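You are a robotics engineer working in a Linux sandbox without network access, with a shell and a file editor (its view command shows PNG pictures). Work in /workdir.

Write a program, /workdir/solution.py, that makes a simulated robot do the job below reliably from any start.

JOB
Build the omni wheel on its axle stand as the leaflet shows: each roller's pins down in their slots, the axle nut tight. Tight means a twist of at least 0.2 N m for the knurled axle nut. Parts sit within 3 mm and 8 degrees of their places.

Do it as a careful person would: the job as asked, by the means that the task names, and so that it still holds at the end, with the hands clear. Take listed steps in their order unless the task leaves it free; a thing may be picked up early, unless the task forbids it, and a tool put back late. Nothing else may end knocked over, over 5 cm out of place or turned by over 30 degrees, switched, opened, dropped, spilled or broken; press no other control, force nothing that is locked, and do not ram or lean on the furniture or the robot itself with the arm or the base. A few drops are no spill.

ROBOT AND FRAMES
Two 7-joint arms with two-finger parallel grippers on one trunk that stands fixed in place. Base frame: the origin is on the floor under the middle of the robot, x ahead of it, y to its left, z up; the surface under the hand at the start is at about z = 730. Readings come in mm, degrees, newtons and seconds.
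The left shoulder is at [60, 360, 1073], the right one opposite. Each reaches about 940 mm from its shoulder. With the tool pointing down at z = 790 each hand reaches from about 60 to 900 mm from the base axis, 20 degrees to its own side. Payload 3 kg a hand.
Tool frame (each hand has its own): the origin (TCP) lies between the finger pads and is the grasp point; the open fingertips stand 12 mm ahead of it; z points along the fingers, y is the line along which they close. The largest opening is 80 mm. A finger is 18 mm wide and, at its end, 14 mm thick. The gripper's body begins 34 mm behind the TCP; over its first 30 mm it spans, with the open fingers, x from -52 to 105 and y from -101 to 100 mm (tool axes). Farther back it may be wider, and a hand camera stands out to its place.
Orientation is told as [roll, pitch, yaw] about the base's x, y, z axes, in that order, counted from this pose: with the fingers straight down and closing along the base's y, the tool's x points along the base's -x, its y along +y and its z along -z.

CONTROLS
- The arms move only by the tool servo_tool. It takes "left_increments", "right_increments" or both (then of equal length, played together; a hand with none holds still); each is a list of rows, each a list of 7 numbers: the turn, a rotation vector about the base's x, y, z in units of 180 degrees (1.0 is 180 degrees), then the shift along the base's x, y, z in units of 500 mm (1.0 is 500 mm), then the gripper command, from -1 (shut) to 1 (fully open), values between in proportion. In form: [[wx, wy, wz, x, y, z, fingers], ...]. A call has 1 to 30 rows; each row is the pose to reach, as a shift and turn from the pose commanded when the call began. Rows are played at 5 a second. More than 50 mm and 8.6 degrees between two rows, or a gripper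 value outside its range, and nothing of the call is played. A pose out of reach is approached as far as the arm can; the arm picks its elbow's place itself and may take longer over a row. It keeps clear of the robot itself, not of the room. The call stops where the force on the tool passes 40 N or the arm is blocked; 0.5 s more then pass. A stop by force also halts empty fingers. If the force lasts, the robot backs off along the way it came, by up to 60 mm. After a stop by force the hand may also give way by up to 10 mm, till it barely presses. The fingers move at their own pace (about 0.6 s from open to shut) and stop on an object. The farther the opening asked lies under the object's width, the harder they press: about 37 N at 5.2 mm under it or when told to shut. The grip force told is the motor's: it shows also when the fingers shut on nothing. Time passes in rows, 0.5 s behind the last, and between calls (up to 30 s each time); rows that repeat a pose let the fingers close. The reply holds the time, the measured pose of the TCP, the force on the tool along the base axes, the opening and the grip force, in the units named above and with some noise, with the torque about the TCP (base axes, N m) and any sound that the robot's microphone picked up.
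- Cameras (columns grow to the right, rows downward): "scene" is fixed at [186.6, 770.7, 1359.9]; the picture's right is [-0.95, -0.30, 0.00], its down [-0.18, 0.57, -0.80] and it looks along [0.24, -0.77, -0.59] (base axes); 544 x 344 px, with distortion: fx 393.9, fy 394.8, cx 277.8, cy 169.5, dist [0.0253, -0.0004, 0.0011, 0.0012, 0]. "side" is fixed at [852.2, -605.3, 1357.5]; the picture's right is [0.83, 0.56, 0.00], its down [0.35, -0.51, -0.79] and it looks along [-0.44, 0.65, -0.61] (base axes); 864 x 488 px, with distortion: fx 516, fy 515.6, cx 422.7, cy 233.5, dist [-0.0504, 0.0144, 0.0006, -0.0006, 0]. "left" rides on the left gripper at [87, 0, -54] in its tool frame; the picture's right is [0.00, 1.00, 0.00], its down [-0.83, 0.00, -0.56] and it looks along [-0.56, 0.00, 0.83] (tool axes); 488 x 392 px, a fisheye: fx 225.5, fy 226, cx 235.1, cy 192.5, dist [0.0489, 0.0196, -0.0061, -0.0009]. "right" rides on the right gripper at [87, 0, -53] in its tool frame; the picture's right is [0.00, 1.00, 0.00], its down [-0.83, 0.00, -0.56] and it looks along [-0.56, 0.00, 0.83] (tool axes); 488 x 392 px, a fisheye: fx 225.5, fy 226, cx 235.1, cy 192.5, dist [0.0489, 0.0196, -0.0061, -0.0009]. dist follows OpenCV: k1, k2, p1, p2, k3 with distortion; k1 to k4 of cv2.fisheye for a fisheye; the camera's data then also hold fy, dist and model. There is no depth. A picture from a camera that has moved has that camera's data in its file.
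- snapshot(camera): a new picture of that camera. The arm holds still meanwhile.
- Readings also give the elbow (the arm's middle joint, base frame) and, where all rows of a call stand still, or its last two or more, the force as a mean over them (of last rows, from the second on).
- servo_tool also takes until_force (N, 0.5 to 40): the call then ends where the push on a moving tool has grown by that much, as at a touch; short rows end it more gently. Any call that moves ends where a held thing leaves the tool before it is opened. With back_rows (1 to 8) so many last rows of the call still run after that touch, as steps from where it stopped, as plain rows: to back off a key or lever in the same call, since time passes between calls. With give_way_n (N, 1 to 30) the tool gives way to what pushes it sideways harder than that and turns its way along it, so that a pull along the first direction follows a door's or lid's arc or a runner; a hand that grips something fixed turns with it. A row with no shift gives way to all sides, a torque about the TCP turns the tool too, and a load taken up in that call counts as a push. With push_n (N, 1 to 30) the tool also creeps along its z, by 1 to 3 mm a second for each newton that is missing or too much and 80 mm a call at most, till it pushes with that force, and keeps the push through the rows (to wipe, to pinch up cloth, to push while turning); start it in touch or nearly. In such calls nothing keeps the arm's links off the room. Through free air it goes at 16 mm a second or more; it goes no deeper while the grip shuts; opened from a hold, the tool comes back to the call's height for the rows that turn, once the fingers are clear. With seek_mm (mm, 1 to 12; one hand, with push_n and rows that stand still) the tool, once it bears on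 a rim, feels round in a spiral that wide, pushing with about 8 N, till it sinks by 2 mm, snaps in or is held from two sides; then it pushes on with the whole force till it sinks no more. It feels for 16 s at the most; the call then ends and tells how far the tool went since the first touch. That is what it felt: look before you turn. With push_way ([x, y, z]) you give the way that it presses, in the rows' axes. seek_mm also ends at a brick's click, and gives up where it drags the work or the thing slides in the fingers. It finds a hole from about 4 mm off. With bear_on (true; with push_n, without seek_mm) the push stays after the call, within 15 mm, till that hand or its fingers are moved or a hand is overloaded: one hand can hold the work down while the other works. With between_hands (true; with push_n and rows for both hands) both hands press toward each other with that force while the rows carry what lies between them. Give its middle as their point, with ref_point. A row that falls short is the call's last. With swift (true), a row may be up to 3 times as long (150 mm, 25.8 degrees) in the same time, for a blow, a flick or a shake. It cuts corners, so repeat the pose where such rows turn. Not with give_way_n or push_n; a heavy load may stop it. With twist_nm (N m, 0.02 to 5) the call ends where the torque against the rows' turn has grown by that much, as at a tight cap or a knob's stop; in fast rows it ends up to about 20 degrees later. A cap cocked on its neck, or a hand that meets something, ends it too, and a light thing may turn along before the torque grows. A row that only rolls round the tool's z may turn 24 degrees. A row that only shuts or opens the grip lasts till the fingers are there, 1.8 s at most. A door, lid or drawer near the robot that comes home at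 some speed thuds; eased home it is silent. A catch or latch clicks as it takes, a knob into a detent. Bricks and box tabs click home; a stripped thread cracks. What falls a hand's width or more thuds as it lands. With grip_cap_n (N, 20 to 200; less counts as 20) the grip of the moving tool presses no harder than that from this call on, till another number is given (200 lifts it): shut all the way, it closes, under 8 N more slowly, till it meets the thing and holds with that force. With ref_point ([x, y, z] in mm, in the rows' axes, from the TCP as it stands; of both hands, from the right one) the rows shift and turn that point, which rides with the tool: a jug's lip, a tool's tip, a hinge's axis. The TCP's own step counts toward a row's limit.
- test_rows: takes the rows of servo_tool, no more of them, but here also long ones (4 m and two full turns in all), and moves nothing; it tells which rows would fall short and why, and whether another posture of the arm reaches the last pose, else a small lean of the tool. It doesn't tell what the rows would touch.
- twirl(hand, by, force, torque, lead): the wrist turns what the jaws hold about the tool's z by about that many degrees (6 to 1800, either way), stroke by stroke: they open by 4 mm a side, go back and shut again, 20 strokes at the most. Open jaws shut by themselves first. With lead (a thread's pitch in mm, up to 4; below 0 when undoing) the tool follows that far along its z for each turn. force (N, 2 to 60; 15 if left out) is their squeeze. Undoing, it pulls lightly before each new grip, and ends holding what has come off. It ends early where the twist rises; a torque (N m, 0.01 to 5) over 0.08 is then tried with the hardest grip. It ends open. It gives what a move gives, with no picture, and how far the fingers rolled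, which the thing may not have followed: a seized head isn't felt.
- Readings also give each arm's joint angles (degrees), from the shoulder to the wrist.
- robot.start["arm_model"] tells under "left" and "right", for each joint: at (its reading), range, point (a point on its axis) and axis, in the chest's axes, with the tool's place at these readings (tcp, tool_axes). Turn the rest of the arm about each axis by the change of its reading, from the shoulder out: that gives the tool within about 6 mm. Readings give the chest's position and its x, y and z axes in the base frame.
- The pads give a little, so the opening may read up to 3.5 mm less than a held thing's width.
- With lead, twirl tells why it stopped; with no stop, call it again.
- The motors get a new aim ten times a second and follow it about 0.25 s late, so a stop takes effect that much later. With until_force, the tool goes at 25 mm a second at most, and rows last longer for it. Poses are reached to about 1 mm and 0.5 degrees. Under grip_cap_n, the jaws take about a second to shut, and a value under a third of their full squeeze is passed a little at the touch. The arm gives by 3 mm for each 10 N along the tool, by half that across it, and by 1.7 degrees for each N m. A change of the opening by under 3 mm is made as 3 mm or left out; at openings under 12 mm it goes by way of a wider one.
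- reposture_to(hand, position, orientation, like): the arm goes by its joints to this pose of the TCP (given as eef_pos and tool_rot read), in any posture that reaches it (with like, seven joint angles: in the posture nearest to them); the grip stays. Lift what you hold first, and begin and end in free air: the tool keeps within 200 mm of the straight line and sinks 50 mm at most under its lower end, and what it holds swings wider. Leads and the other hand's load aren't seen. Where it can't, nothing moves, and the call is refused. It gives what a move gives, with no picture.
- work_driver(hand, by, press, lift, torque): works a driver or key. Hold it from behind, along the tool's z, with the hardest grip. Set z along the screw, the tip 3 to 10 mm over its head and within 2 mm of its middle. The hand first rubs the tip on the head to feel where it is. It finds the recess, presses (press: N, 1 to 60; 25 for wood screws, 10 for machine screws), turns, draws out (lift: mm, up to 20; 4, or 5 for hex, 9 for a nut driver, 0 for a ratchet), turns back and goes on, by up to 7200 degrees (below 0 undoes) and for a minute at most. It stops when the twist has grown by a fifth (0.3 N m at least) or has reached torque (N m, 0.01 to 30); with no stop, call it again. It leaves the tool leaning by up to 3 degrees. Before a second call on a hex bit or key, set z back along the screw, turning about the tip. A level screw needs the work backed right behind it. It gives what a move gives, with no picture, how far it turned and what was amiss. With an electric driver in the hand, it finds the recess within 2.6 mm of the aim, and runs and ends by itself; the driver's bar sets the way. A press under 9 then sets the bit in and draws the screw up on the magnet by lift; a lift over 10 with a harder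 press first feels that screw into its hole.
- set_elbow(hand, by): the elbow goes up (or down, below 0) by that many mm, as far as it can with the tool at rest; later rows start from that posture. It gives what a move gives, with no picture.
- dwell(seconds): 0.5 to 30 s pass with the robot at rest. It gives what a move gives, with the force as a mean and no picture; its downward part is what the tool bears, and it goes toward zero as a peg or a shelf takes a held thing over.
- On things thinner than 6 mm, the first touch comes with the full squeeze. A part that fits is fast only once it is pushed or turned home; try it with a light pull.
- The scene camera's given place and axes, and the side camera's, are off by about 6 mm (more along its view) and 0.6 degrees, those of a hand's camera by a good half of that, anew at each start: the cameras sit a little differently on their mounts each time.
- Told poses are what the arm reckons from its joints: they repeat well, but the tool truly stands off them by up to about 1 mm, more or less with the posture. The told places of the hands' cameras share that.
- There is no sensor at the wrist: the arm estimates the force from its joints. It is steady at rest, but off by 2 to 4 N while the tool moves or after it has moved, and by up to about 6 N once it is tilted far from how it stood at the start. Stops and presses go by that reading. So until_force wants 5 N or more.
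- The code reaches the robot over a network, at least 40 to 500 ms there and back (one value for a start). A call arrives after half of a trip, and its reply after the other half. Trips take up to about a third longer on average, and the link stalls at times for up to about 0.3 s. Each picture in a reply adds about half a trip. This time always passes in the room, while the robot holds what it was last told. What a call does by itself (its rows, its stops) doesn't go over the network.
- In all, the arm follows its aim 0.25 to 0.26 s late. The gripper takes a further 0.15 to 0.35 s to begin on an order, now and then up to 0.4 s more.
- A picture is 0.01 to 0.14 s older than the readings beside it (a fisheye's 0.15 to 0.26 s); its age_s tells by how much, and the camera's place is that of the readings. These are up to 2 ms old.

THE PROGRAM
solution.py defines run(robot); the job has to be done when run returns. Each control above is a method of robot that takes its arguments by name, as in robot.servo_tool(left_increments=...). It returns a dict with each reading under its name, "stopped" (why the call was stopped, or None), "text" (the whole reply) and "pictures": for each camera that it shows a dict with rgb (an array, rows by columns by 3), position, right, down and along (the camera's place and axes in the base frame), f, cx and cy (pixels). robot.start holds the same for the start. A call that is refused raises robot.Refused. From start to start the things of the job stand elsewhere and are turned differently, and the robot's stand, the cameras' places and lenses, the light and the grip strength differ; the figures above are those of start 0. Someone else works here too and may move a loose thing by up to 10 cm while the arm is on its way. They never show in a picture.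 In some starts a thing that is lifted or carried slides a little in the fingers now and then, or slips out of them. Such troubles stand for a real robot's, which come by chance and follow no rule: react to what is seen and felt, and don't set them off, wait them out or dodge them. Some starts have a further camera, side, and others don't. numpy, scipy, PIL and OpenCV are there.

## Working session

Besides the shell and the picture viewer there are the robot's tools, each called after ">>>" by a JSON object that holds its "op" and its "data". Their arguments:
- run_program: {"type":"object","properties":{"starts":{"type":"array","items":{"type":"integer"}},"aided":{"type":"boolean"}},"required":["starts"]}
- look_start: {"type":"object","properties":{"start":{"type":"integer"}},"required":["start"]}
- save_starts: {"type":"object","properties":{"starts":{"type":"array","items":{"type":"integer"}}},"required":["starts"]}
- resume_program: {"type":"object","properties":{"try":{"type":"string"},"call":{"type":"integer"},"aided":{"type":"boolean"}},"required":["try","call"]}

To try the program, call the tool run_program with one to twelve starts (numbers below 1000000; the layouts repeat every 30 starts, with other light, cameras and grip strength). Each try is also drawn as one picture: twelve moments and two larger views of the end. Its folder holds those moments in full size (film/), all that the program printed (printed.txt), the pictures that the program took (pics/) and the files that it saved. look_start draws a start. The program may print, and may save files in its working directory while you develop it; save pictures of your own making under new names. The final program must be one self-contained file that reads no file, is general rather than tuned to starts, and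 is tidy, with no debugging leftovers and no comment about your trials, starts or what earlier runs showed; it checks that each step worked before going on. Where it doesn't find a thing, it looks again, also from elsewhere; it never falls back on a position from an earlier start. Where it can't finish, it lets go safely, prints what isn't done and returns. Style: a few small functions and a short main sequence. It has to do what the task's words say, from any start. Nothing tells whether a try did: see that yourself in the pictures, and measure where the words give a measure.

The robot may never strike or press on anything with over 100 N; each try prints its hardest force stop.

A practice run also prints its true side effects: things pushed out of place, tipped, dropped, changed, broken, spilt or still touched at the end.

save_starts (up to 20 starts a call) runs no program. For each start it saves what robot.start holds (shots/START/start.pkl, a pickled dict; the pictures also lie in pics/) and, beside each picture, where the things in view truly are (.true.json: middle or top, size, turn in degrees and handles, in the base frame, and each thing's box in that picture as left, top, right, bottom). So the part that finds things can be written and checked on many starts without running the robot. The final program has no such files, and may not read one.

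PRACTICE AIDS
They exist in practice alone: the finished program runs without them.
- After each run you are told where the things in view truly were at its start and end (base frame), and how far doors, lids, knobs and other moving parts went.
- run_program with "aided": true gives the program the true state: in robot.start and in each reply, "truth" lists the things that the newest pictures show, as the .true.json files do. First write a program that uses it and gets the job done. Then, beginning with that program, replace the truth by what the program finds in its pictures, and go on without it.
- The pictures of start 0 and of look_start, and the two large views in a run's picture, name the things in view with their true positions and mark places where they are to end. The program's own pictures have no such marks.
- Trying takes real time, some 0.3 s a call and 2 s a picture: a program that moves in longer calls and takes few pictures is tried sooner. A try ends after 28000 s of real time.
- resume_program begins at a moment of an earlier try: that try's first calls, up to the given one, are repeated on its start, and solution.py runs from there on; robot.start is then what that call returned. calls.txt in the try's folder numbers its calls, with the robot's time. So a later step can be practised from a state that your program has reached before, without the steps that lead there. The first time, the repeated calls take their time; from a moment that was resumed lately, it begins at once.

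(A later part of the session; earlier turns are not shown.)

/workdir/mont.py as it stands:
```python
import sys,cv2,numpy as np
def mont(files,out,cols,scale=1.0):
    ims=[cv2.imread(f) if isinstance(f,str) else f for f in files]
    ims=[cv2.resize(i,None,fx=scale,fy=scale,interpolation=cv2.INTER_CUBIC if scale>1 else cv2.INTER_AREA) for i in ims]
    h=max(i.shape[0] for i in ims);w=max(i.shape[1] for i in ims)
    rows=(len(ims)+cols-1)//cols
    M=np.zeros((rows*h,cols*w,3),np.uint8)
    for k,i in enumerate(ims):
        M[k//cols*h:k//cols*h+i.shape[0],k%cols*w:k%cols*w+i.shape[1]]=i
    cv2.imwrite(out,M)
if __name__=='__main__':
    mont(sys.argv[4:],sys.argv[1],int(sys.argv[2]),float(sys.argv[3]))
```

View /workdir/v/a.jpg

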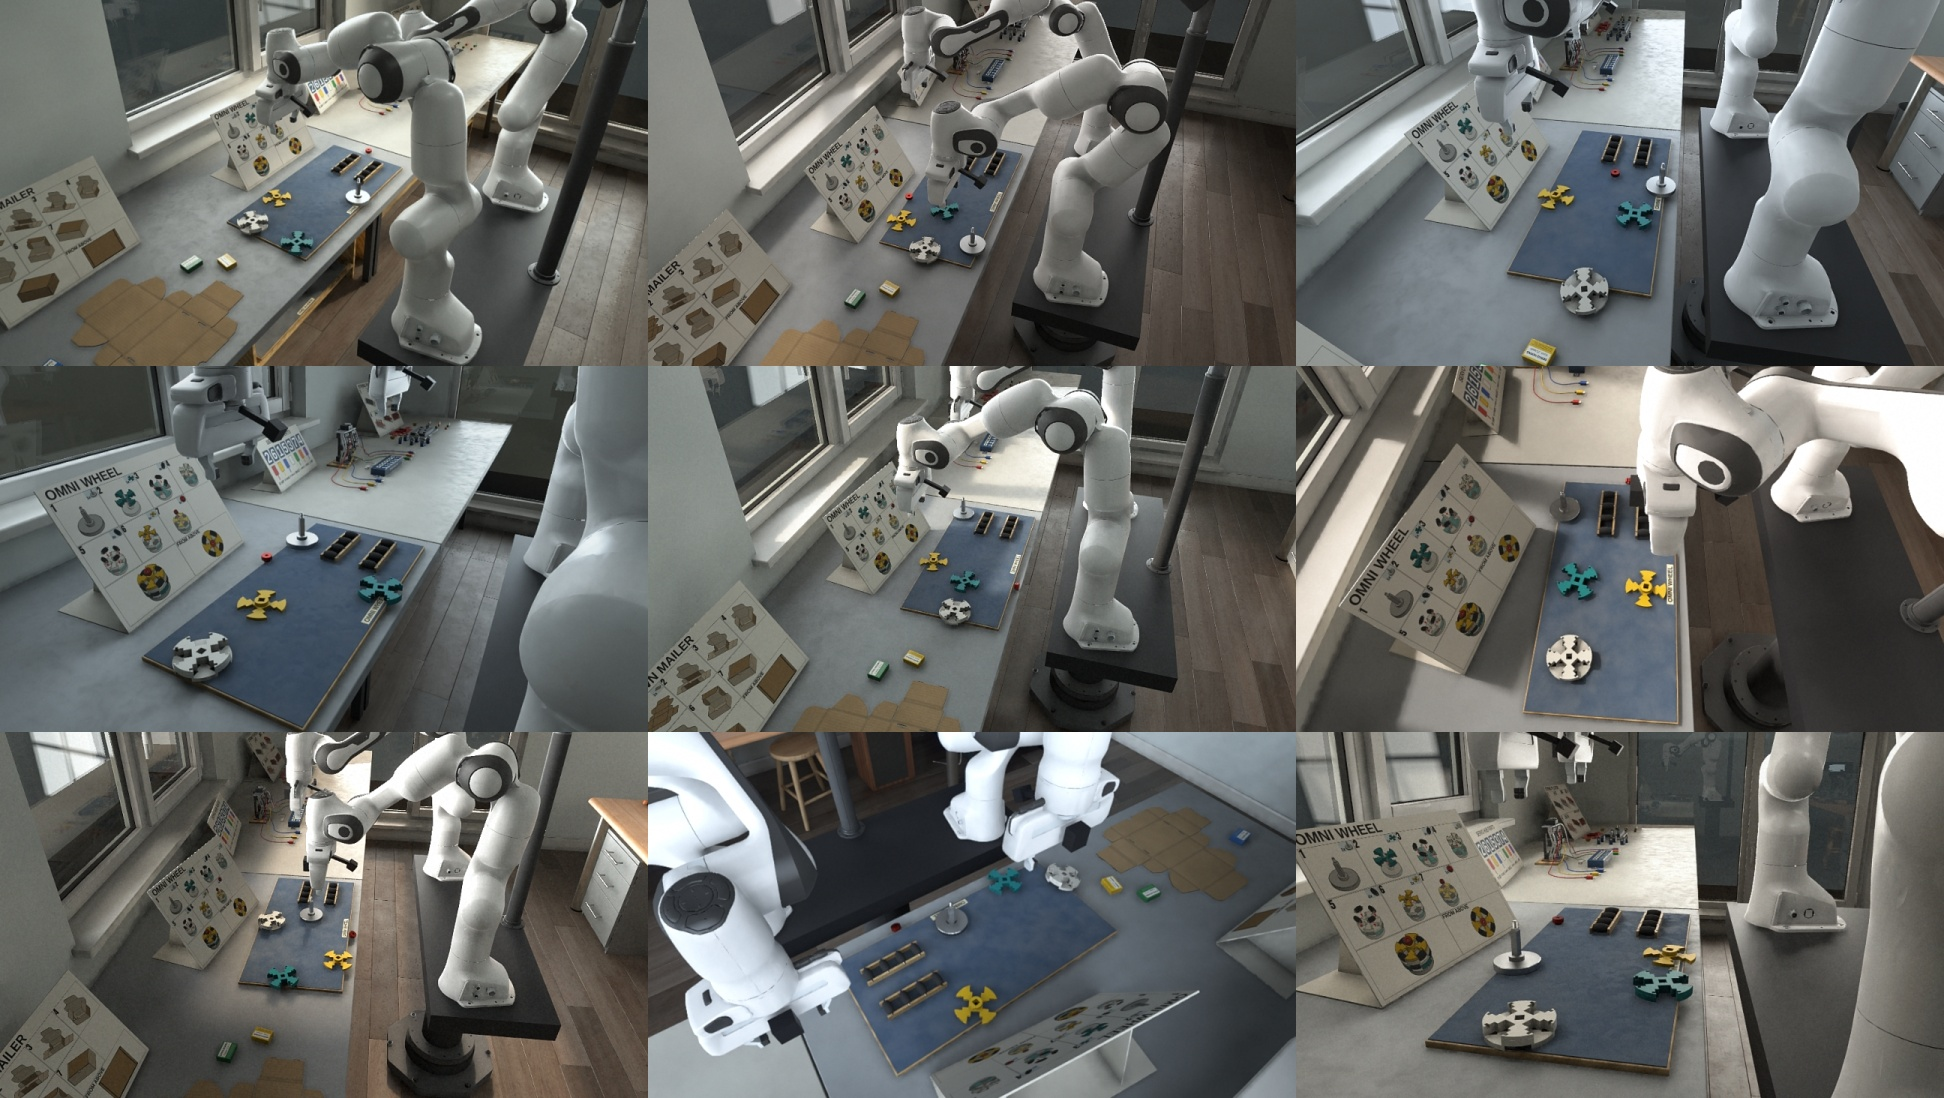

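View /workdir/v/b.jpg

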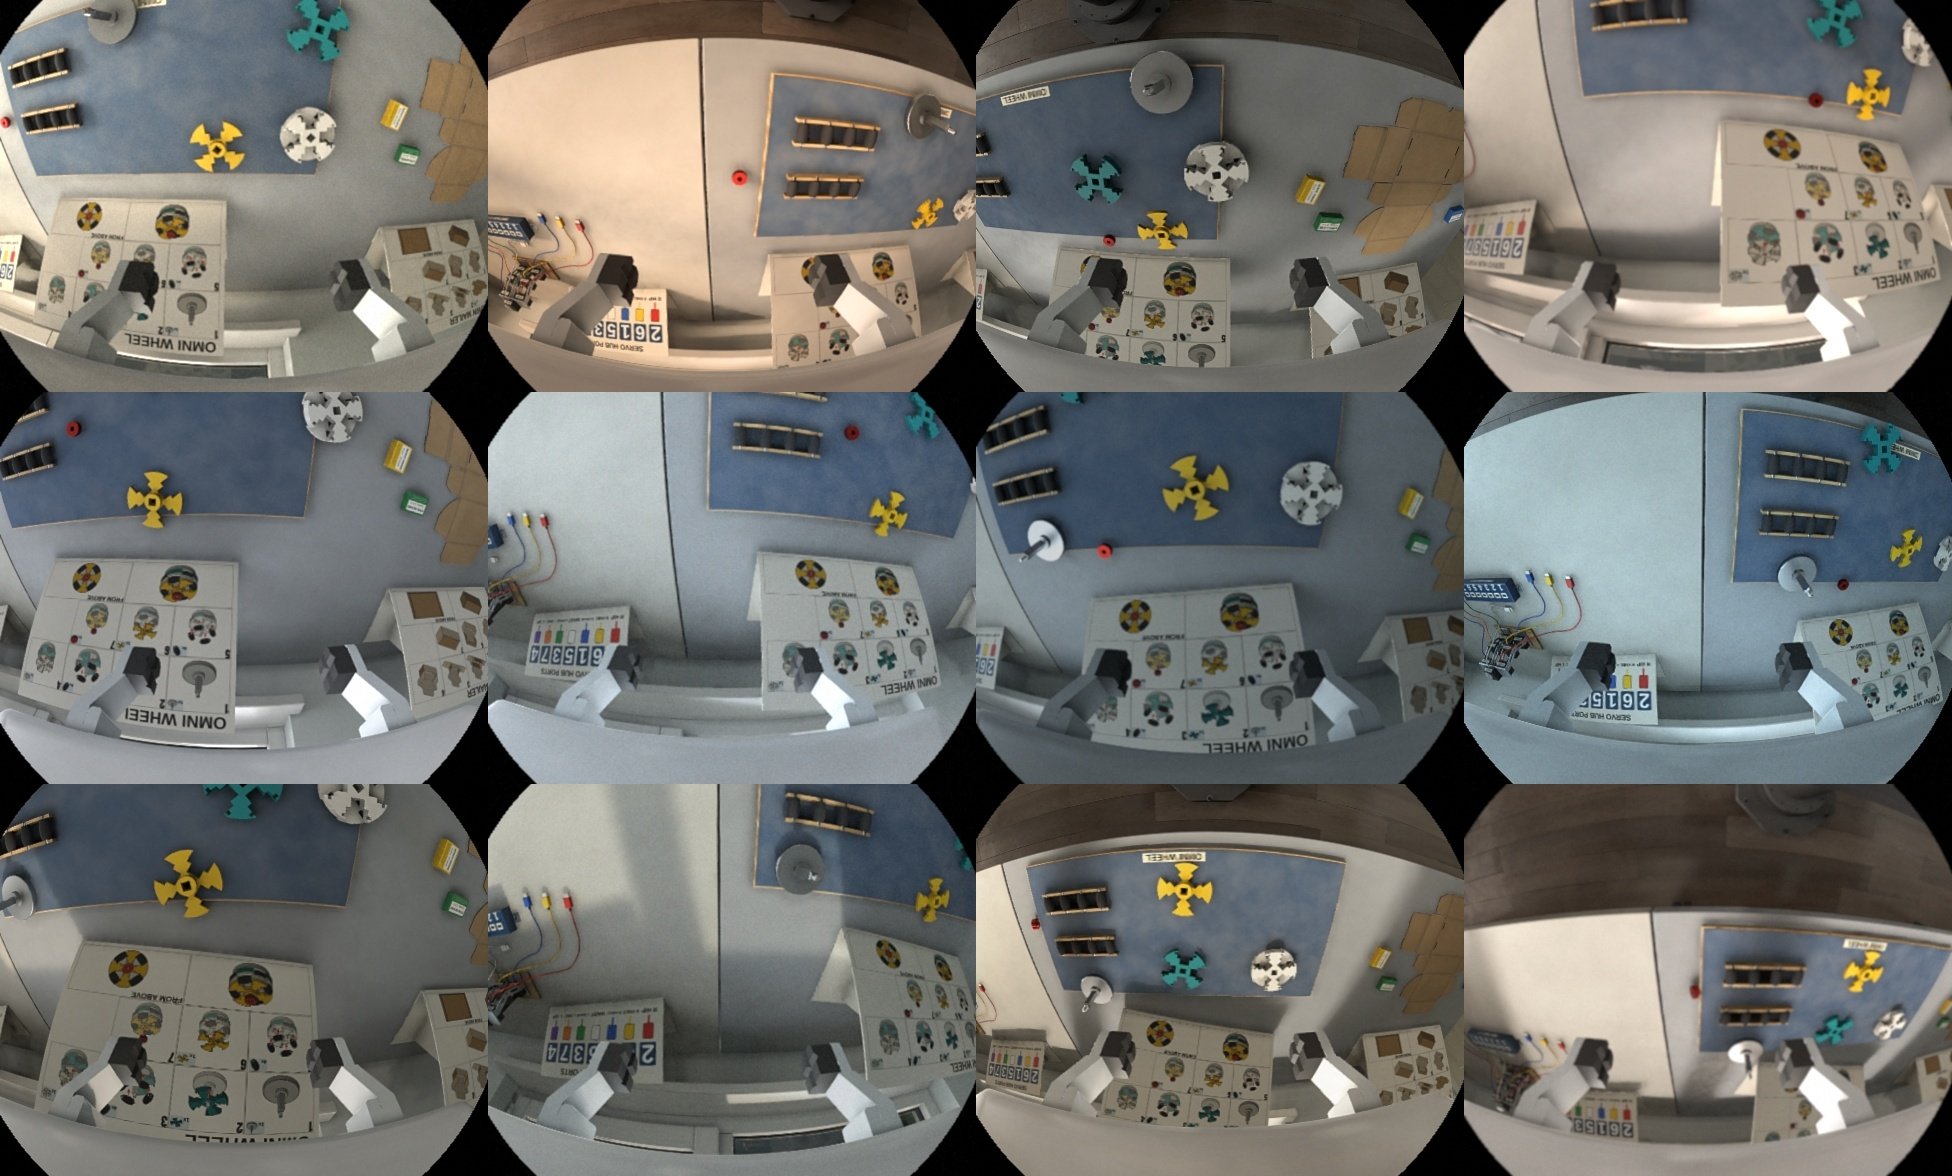

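```bash
cd /workdir; cat > base.py <<'E'
import numpy as np, cv2, pickle
from scipy.spatial.transform import Rotation as Rot
R0=np.diag([-1.,1,-1])
def ori(yaw=0,pitch=0,roll=0): return Rot.from_euler('xyz',[roll,pitch,yaw],degrees=True).as_matrix()@R0
class Arm:
    def __init__(s,robot,name):
        s.r=robot;s.n=name;s.last=robot.start;s.g=1. if robot.start[name+'_finger_gap']>75 else -1.
    @property
    def p(s): return np.array(s.last[s.n+'_eef_pos'],float)
    @property
    def R(s): return Rot.from_euler('xyz',s.last[s.n+'_tool_rot'],degrees=True).as_matrix()@R0
    @property
    def F(s): return np.array(s.last[s.n+'_ft_force'],float)
    @property
    def gap(s): return s.last[s.n+'_finger_gap']
    def move(s,p=None,R=None,gap=None,step=45,hold=0,astep=8,**kw):
        d=np.zeros(3) if p is None else np.array(p,float)-s.p
        w=np.zeros(3) if R is None else Rot.from_matrix(R@s.R.T).as_rotvec(degrees=True)
        if gap is not None: s.g=gap/40-1
        n=max(1,int(np.ceil(max(np.linalg.norm(d)/step,np.linalg.norm(w)/astep))))
        n=min(n,30-hold)
        rows=[[*(w*k/n/180),*(d*k/n/500),s.g] for k in list(range(1,n+1))+[n]*hold]
        s.last=s.r.servo_tool(**{s.n+'_increments':[[float(x) for x in r] for r in rows]},**kw)
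        if s.last['stopped']: print('stopped',s.last['stopped'])
        return s.last
    def snap(s):
        return s.r.snapshot(camera=s.n)['pictures'][s.n]
    def view(s,target,dist,R):
        al=R@np.array([-.5635,0,.8261]); c=np.array(target,float)-dist*al
        s.move(c-R@np.array([87,0,-53.]),R)
E
cat base.py > solution.py; cat >> solution.py <<'E'
def run(robot):
    L=Arm(robot,'left');R=Arm(robot,'right')
    print(robot.start.get('truth'))
    L.move([520,158,1060])
    for y,z in [(142,860),(250,930),(142,930),(40,930),(40,850),(142,850),(250,850),(210,790),(80,790)]:
        x=670+(z-730)*0.62-(y-142)*0.07
        L.view([x,y,z],260 if z==860 else 150,ori(4,-10))
        print(L.last['text'] if z==860 else (L.p,L.last['left_tool_rot']), list(L.last['pictures']))
        L.snap()
    L.move([500,158,1000],ori())
E
```

```text
(no output)
```

>>> {"op": "run_program", "data": {"starts": [0], "aided": true}}

```text
start 0: the program ran to its end; ended at 27 s after 20 calls; force stops 0; side effects: none; picture: runs/004_start0/film.png
truly, at the start (base frame, mm): axle stand middle [365.0, 30.0, 785.0], turned 15.0 degrees; roller carrier middle [543.0, 36.0, 749.0], turned -116.0 degrees; double carrier middle [442.0, 336.0, 750.0], turned -45.0 degrees; spoked cover middle [540.0, 168.0, 750.0], turned -172.0 degrees; rubber roller middle [345.0, -139.0, 753.0], turned -91.0 degrees; rubber roller middle [345.0, -181.0, 753.0], turned -91.0 degrees; rubber roller middle [344.0, -223.0, 753.0], turned -91.0 degrees; rubber roller middle [344.0, -265.0, 753.0], turned -91.0 degrees; rubber roller middle [445.0, -140.0, 753.0], turned -91.0 degrees; rubber roller middle [445.0, -182.0, 753.0], turned -91.0 degrees; rubber roller middle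 [444.0, -224.0, 753.0], turned -91.0 degrees; rubber roller middle [444.0, -266.0, 753.0], turned -91.0 degrees; knurled axle nut middle [506.0, -353.0, 737.0], turned 58.0 degrees; omni wheel leaflet middle [758.0, 142.0, 863.0], turned -86.0 degrees; blue project board middle [422.0, 0.0, 743.0], turned -91.0 degrees
truly, at the end (base frame, mm): axle stand middle [365.0, 30.0, 785.0], turned 15.0 degrees; roller carrier middle [543.0, 36.0, 749.0], turned -116.0 degrees; double carrier middle [442.0, 336.0, 750.0], turned -45.0 degrees; spoked cover middle [540.0, 168.0, 750.0], turned -172.0 degrees; rubber roller middle [345.0, -139.0, 753.0], turned -91.0 degrees; rubber roller middle [345.0, -181.0, 753.0], turned -91.0 degrees; rubber roller middle [344.0, -223.0, 753.0], turned -91.0 degrees; rubber roller middle [344.0, -265.0, 753.0], turned -91.0 degrees; rubber roller middle [445.0, -140.0, 753.0], turned -91.0 degrees; rubber roller middle [445.0, -182.0, 753.0], turned -91.0 degrees; rubber roller middle [444.0, -224.0, 753.0], turned -91.0 degrees; rubber roller middle [444.0, -266.0, 753.0], turned -91.0 degrees; knurled axle nut middle [506.0, -353.0, 737.0], turned 58.0 degrees; omni wheel leaflet middle [758.0, 142.0, 863.0], turned -86.0 degrees; blue project board middle [422.0, 0.0, 743.0], turned -91.0 degrees; servo horn pack middle [470.0, 470.0, 738.0], turned -12.0 degrees
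, {'name': 'rubber roller', 'centre': [344.0, -223.0, 753.0], 'size': [20.0, 43.0, 20.0], 'yaw': -91.0, 'tilt': 11, 'foot_top_z': [742.0, 765.0]}, {'name': 'rubber roller', 'centre': [344.0, -265.0, 753.0], 'size': [20.0, 43.0, 20.0], 'yaw': -91.0, 'tilt': 11, 'foot_top_z': [742.0, 765.0]}, {'name': 'rubber roller', 'centre': [445.0, -140.0, 753.0], 'size': [20.0, 43.0, 20.0], 'yaw': -91.0, 'tilt': 11, 'foot_top_z': [742.0, 765.0]}, {'name': 'rubber roller', 'centre': [445.0, -182.0, 753.0], 'size': [20.0, 43.0, 20.0], 'yaw': -91.0, 'tilt': 11, 'foot_top_z': [742.0, 765.0]}, {'name': 'rubber roller', 'centre': [444.0, -224.0, 753.0], 'size': [20.0, 43.0, 20.0], 'yaw': -91.0, 'tilt': 11, 'foot_top_z': [742.0, 765.0]}, {'name': 'rubber roller', 'centre': [444.0, -266.0, 753.0], 'size': [20.0, 43.0, 20.0], 'yaw': -91.0, 'tilt': 11, 'foot_top_z': [742.0, 765.0]}, {'name': 'knurled axle nut', 'centre': [506.0, -353.0, 737.0], 'size': [26.0, 26.0, 15.0], 'yaw': 58.0, 'tilt': 180, 'foot_top_z': [730.0, 745.0]}, {'name': 'omni wheel leaflet', 'centre': [758.0, 142.0, 863.0], 'size': [420.0, 193.0, 265.0], 'yaw': -86.0, 'tilt': 0, 'foot_top_z': [730.0, 995.0]}, {'name': 'blue project board', 'centre': [422.0, 0.0, 743.0], 'size': [640.0, 320.0, 26.0], 'yaw': -91.0, 'tilt': 0, 'foot_top_z': [730.0, 756.0]}]
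time_s: 3.7
left_eef_pos: [665.0, 136.0, 1008.5]
left_tool_rot: [0.1, -9.8, 3.8]
left_ft_force: [0.3, 0.1, 0.8]
left_torque: [-0.03, 0.17, -0.07]
left_finger_gap: 80.1
left_grasp_force: 0.0
left_joint angles: [13.6, 15.9, 8.0, 109.6, -8.9, 46.1, 30.6]
left_elbow: [218.0, 309.9, 1353.9]
right_eef_pos: [402.5, -328.1, 1008.8]
right_tool_rot: [0.0, 0.0, 0.0]
right_ft_force: [-0.9, 0.5, 1.3]
right_torque: [0.0, -0.09, 0.09]
right_finger_gap: 80.1
right_grasp_force: 0.1
right_joint angles: [1.1, -32.4, 4.3, 159.8, 2.9, 52.4, 3.0]
right_elbow: [-39.9, -356.0, 1383.9]
left joints allow a turn about the tool's z of: [270.0, -90.0]
chest position: [0.1, 0.1, 1072.9]
chest axes: [[1.0, -0.0001, 0.0], [0.0001, 1.0, -0.0001], [0.0, 0.0001, 1.0]] []
(array([ 776.3,  249.7, 1000.9]), [0.0, -10.0, 4.1]) []
(array([ 783.9,  141.2, 1000. ]), [0.3, -10.1, 4.2]) []
(array([ 791.2,   39.4, 1000.4]), [-0.4, -10.2, 4.1]) []
(array([742.1,  38.8, 920.8]), [0.0, -10.2, 4.0]) []
(array([734.3, 140.8, 920.8]), [-0.2, -9.7, 3.8]) []
(array([726.4, 249.7, 918.9]), [-0.1, -9.7, 3.8]) []
(array([693.4, 209.5, 861.4]), [0.2, -10.2, 3.9]) []
(array([701.5,  79.4, 859.1]), [0.5, -10.0, 4.2]) []
```

```bash
cd /workdir; ls runs/004_start0 runs/004_start0/pics; cat runs/004_start0/calls.txt | head; python3 -c "
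import cv2,glob
from mont import mont
f=sorted(glob.glob('runs/004_start0/pics/*left.png'))
print(f)
mont([cv2.imread(x)[::-1,::-1] for x in f[-9:]],'v/a.jpg',3,1.35)"
```

```text
runs/004_start0:
calls.txt
film
film.png
pics
printed.txt
solution.py

runs/004_start0/pics:
000_left.json
000_left.png
000_right.json
000_right.png
000_scene.json
000_scene.png
000_side.json
000_side.png
003_left.json
003_left.png
006_left.json
006_left.png
008_left.json
008_left.png
010_left.json
010_left.png
013_left.json
013_left.png
015_left.json
015_left.png
018_left.json
018_left.png
020_left.json
020_left.png
022_left.json
022_left.png
1 1.6 s servo_tool
2 3.7 s servo_tool
3 4.2 s snapshot
4 6.3 s servo_tool
5 6.9 s snapshot
6 8.8 s servo_tool
7 9.4 s snapshot
8 11.3 s servo_tool
9 11.8 s snapshot
10 13.7 s servo_tool
['runs/004_start0/pics/000_left.png', 'runs/004_start0/pics/003_left.png', 'runs/004_start0/pics/006_left.png', 'runs/004_start0/pics/008_left.png', 'runs/004_start0/pics/010_left.png', 'runs/004_start0/pics/013_left.png', 'runs/004_start0/pics/015_left.png', 'runs/004_start0/pics/018_left.png', 'runs/004_start0/pics/020_left.png', 'runs/004_start0/pics/022_left.png']
```

View /workdir/v/a.jpg

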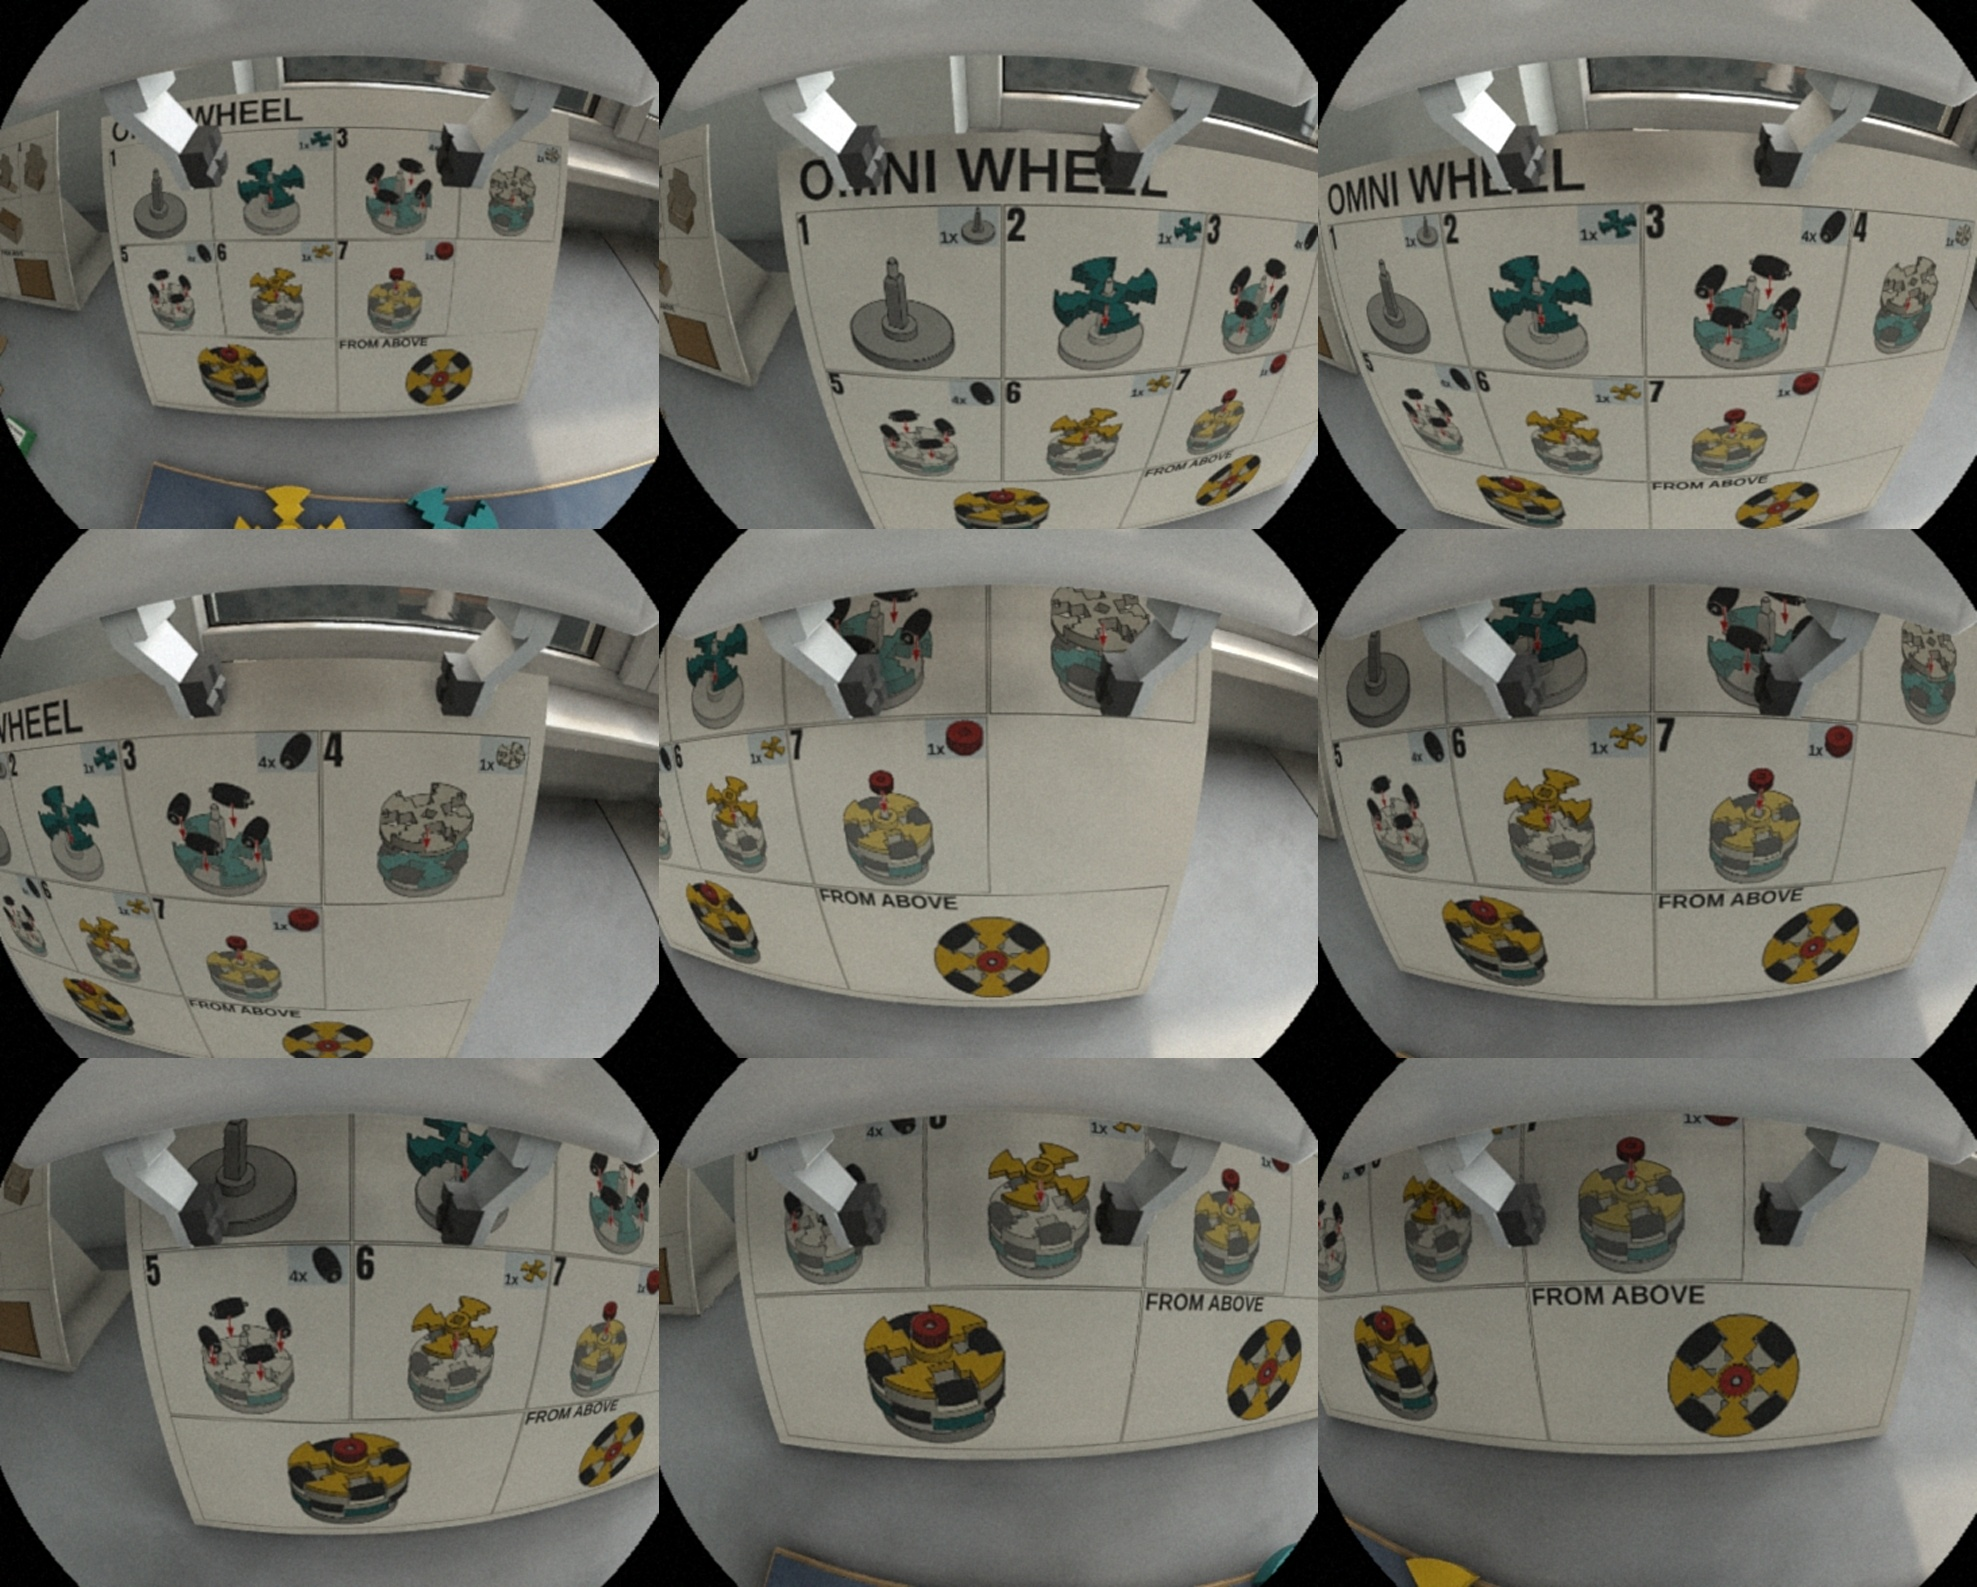

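```bash
cd /workdir; cat base.py > solution.py; cat >> solution.py <<'E'
def run(robot):
    L=Arm(robot,'left');R=Arm(robot,'right')
    T={t['name']:t for t in robot.start['truth']}
    D=[]
    def shot(a,name):
        D.append(dict(name=name,pic=a.snap(),p=a.p,R=a.R,t=T[name]))
    R.move([450,-420,1050])
    for n in ['roller carrier','spoked cover','double carrier','axle stand','knurled axle nut','rubber roller']:
        t=T[n];c=np.array(t['centre']);c[2]=t['foot_top_z'][1]
        L.move([*L.p[:2],900],ori()); L.move([c[0],c[1],900])
        ys=[0,70,-70,-140,-200] if n not in('knurled axle nut','rubber roller') else [0,-80]
        for y in ys:
            Rr=ori(y)
            h=25 if n not in('knurled axle nut','rubber roller') else 55
            if n=='roller carrier': h=48
            L.move(c-Rr@np.array([35 if n!='axle stand' else 20,0,h]),Rr,hold=1); shot(L,n)
        L.move([c[0],c[1],900],ori())
        L.view(c,135,ori(0,34.3)); shot(L,n)
        if n=='axle stand':
            L.move(c+[0,0,60],ori(0));L.move(c+[-5,0,-20],ori(0),hold=1); shot(L,n)
            L.move(c+[0,0,-20],ori(-60),hold=1); shot(L,n)
            L.move(c+[0,0,-20],ori(30),hold=1); shot(L,n)
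            L.move(c+[0,0,-15],ori(30,-30),hold=1); shot(L,n)
            L.move(c+[0,0,60],ori(0))
        elif n in('spoked cover','double carrier','roller carrier'):
            y=-90 if n=='roller carrier' else -60
            L.move(c+[0,0,100],ori(y))
            L.move(c+ori(y)@[30,0,-30],ori(y,-30),hold=1); shot(L,n)
            L.move(c+[0,0,100],ori(y))
    pickle.dump(D,open('views.pkl','wb'))
E
```

```text
(no output)
```

>>> {"op": "run_program", "data": {"starts": [6], "aided": true}}

```text
start 6: the program ran to its end; ended at 119 s after 101 calls; force stops 0; side effects: none; picture: runs/005_start6/film.png
truly, at the start (base frame, mm): axle stand middle [437.0, 3.0, 785.0], turned 120.0 degrees; roller carrier middle [383.0, 133.0, 749.0], turned 3.0 degrees; double carrier middle [620.0, 236.0, 752.0], turned 178.0 degrees; spoked cover middle [475.0, 275.0, 750.0], turned 50.0 degrees; rubber roller middle [453.0, -167.0, 753.0], turned -88.0 degrees; rubber roller middle [455.0, -209.0, 753.0], turned -88.0 degrees; rubber roller middle [456.0, -251.0, 753.0], turned -88.0 degrees; rubber roller middle [457.0, -293.0, 753.0], turned -88.0 degrees; rubber roller middle [553.0, -164.0, 753.0], turned -88.0 degrees; rubber roller middle [555.0, -206.0, 753.0], turned -88.0 degrees; rubber roller middle [556.0, -248.0, 753.0], turned -88.0 degrees; rubber roller middle [557.0, -290.0, 753.0], turned -88.0 degrees; knurled axle nut middle [437.0, -111.0, 749.0], turned 150.0 degrees; blue project board middle [524.0, -24.0, 743.0], turned -88.0 degrees; omni wheel leaflet middle [849.0, -51.0, 863.0], turned -99.0 degrees; servo horn pack middle [570.0, 420.0, 738.0], turned -12.0 degrees
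truly, at the end (base frame, mm): axle stand middle [437.0, 3.0, 785.0], turned 120.0 degrees; roller carrier middle [383.0, 133.0, 749.0], turned 3.0 degrees; double carrier middle [620.0, 236.0, 752.0], turned 178.0 degrees; spoked cover middle [475.0, 275.0, 750.0], turned 50.0 degrees; rubber roller middle [453.0, -167.0, 753.0], turned -88.0 degrees; rubber roller middle [455.0, -209.0, 753.0], turned -88.0 degrees; rubber roller middle [456.0, -251.0, 753.0], turned -88.0 degrees; rubber roller middle [457.0, -293.0, 753.0], turned -88.0 degrees; rubber roller middle [553.0, -164.0, 753.0], turned -88.0 degrees; rubber roller middle [555.0, -206.0, 753.0], turned -88.0 degrees; rubber roller middle [556.0, -248.0, 753.0], turned -88.0 degrees; rubber roller middle [557.0, -290.0, 753.0], turned -88.0 degrees; knurled axle nut middle [437.0, -111.0, 749.0], turned 150.0 degrees; blue project board middle [524.0, -24.0, 743.0], turned -88.0 degrees; omni wheel leaflet middle [849.0, -51.0, 863.0], turned -99.0 degrees
truly, parts that move: brown mailer right inner wall turns from 90 (shut) to 0 (open) degrees: 0 at the start, 0 to 0 on the way, 0 at the end; brown mailer right wall top turns from 90 (shut) to 0 (open) degrees: 0 at the start, 0 to 0 on the way, 0 at the end
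```

```bash
cd /workdir; ls runs/005_start6; python3 -c "
import cv2,glob,pickle
from mont import mont
D=pickle.load(open('runs/005_start6/views.pkl','rb'))
for i,d in enumerate(D): print(i,d['name'],d['p'],d['pic']['position'])
for k,n in enumerate(['roller carrier','spoked cover','double carrier','axle stand']):
  ims=[d['pic']['rgb'][30:330,85:385,::-1] for d in D if d['name']==n]
  if k<3: ims=ims[:3]+ims[4:]
  mont(ims,'v/p%d.jpg'%k,3,2.1 if k<3 else 1.8)
mont([d['pic']['rgb'][30:330,85:385,::-1] for d in D[-6:]],'v/p4.jpg',3,2.1)
"
```

```text
calls.txt
film
film.png
pics
printed.txt
solution.py
views.pkl
0 roller carrier [418.3 132.6 803.8] [332.  133.2 856.8]
1 roller carrier [394.8 165.7 804.2] [365.1  85.3 856.6]
2 roller carrier [394.7 100.  804.2] [365.1 182.5 856.2]
3 roller carrier [356.6 110.6 804. ] [422.9 167.  856.4]
4 roller carrier [349.7 145.5 804. ] [431.7 116.8 856.7]
5 roller carrier [372.9 137.4 861.8] [333.8  61.2 914.2]
6 roller carrier [375.3 137.5 861.9] [336.7  60.7 914.3]
7 spoked cover [379.2 140.2 863.5] [340.7  63.2 915.8]
8 spoked cover [382.3 143.2 861.8] [344.5  65.8 914. ]
9 spoked cover [382.3 143.2 861.8] [344.4  65.8 914. ]
10 spoked cover [448.2 252.7 783.7] [514.9 308.6 836. ]
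11 spoked cover [442.  286.7 782.5] [524.2 257.6 834.7]
12 spoked cover [457.4 281.8 835.7] [454.6 195.9 888.6]
13 spoked cover [457.4 281.8 835.7] [454.6 195.9 888.6]
14 double carrier [479.7 276.7 845. ] [477.7 190.8 897.5]
15 double carrier [481.2 277.4 844.9] [479.3 191.1 896.9]
16 double carrier [481.2 277.2 844.4] [479.3 191.1 896.9]
17 double carrier [592.9 212.9 788.3] [660.1 269.2 840.7]
18 double carrier [586.9 248.3 788.4] [668.8 219.4 840.7]
19 double carrier [601.7 243.9 834.2] [607.7 158.3 887.2]
20 double carrier [601.7 243.9 834.2] [607.6 158.3 887.2]
21 axle stand [443.8   2.9 883.5] [401.8 -71.7 936.5]
22 axle stand [444.5  22.1 853.5] [415.8 -59.1 905.8]
23 axle stand [444.8  20.3 853.4] [404.1 -55.7 905.7]
24 axle stand [421.2 -10.6 853.4] [488.1  45.5 905.6]
25 axle stand [418.3  10.3 852.6] [499.9 -19.  905.4]
26 axle stand [429.7   4.8 882.4] [385.8 -68.5 935.1]
27 axle stand [427.8   4.  882.4] [383.8 -69.3 935.2]
28 axle stand [426.5   3.4 881.8] [382.4 -70.  934.4]
29 axle stand [425.5   3.1 880.8] [380.6 -70.1 933. ]
30 axle stand [425.3   3.4 879.4] [379.4 -70.1 930.1]
31 knurled axle nut [ 437.2 -110.9  898.9] [ 390.9 -184.1  950. ]
32 knurled axle nut [ 438.5 -110.7  897.5] [ 391.4 -182.9  948.7]
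33 knurled axle nut [ 438.4 -110.7  897.8] [ 391.2 -183.   948.8]
34 rubber roller [ 443.4 -119.7  897.6] [ 397.  -192.9  949.1]
35 rubber roller [ 443.2 -119.7  897.5] [ 397.  -192.9  949. ]
36 rubber roller [ 443.2 -119.7  897.5] [ 397.  -192.9  949. ]
```

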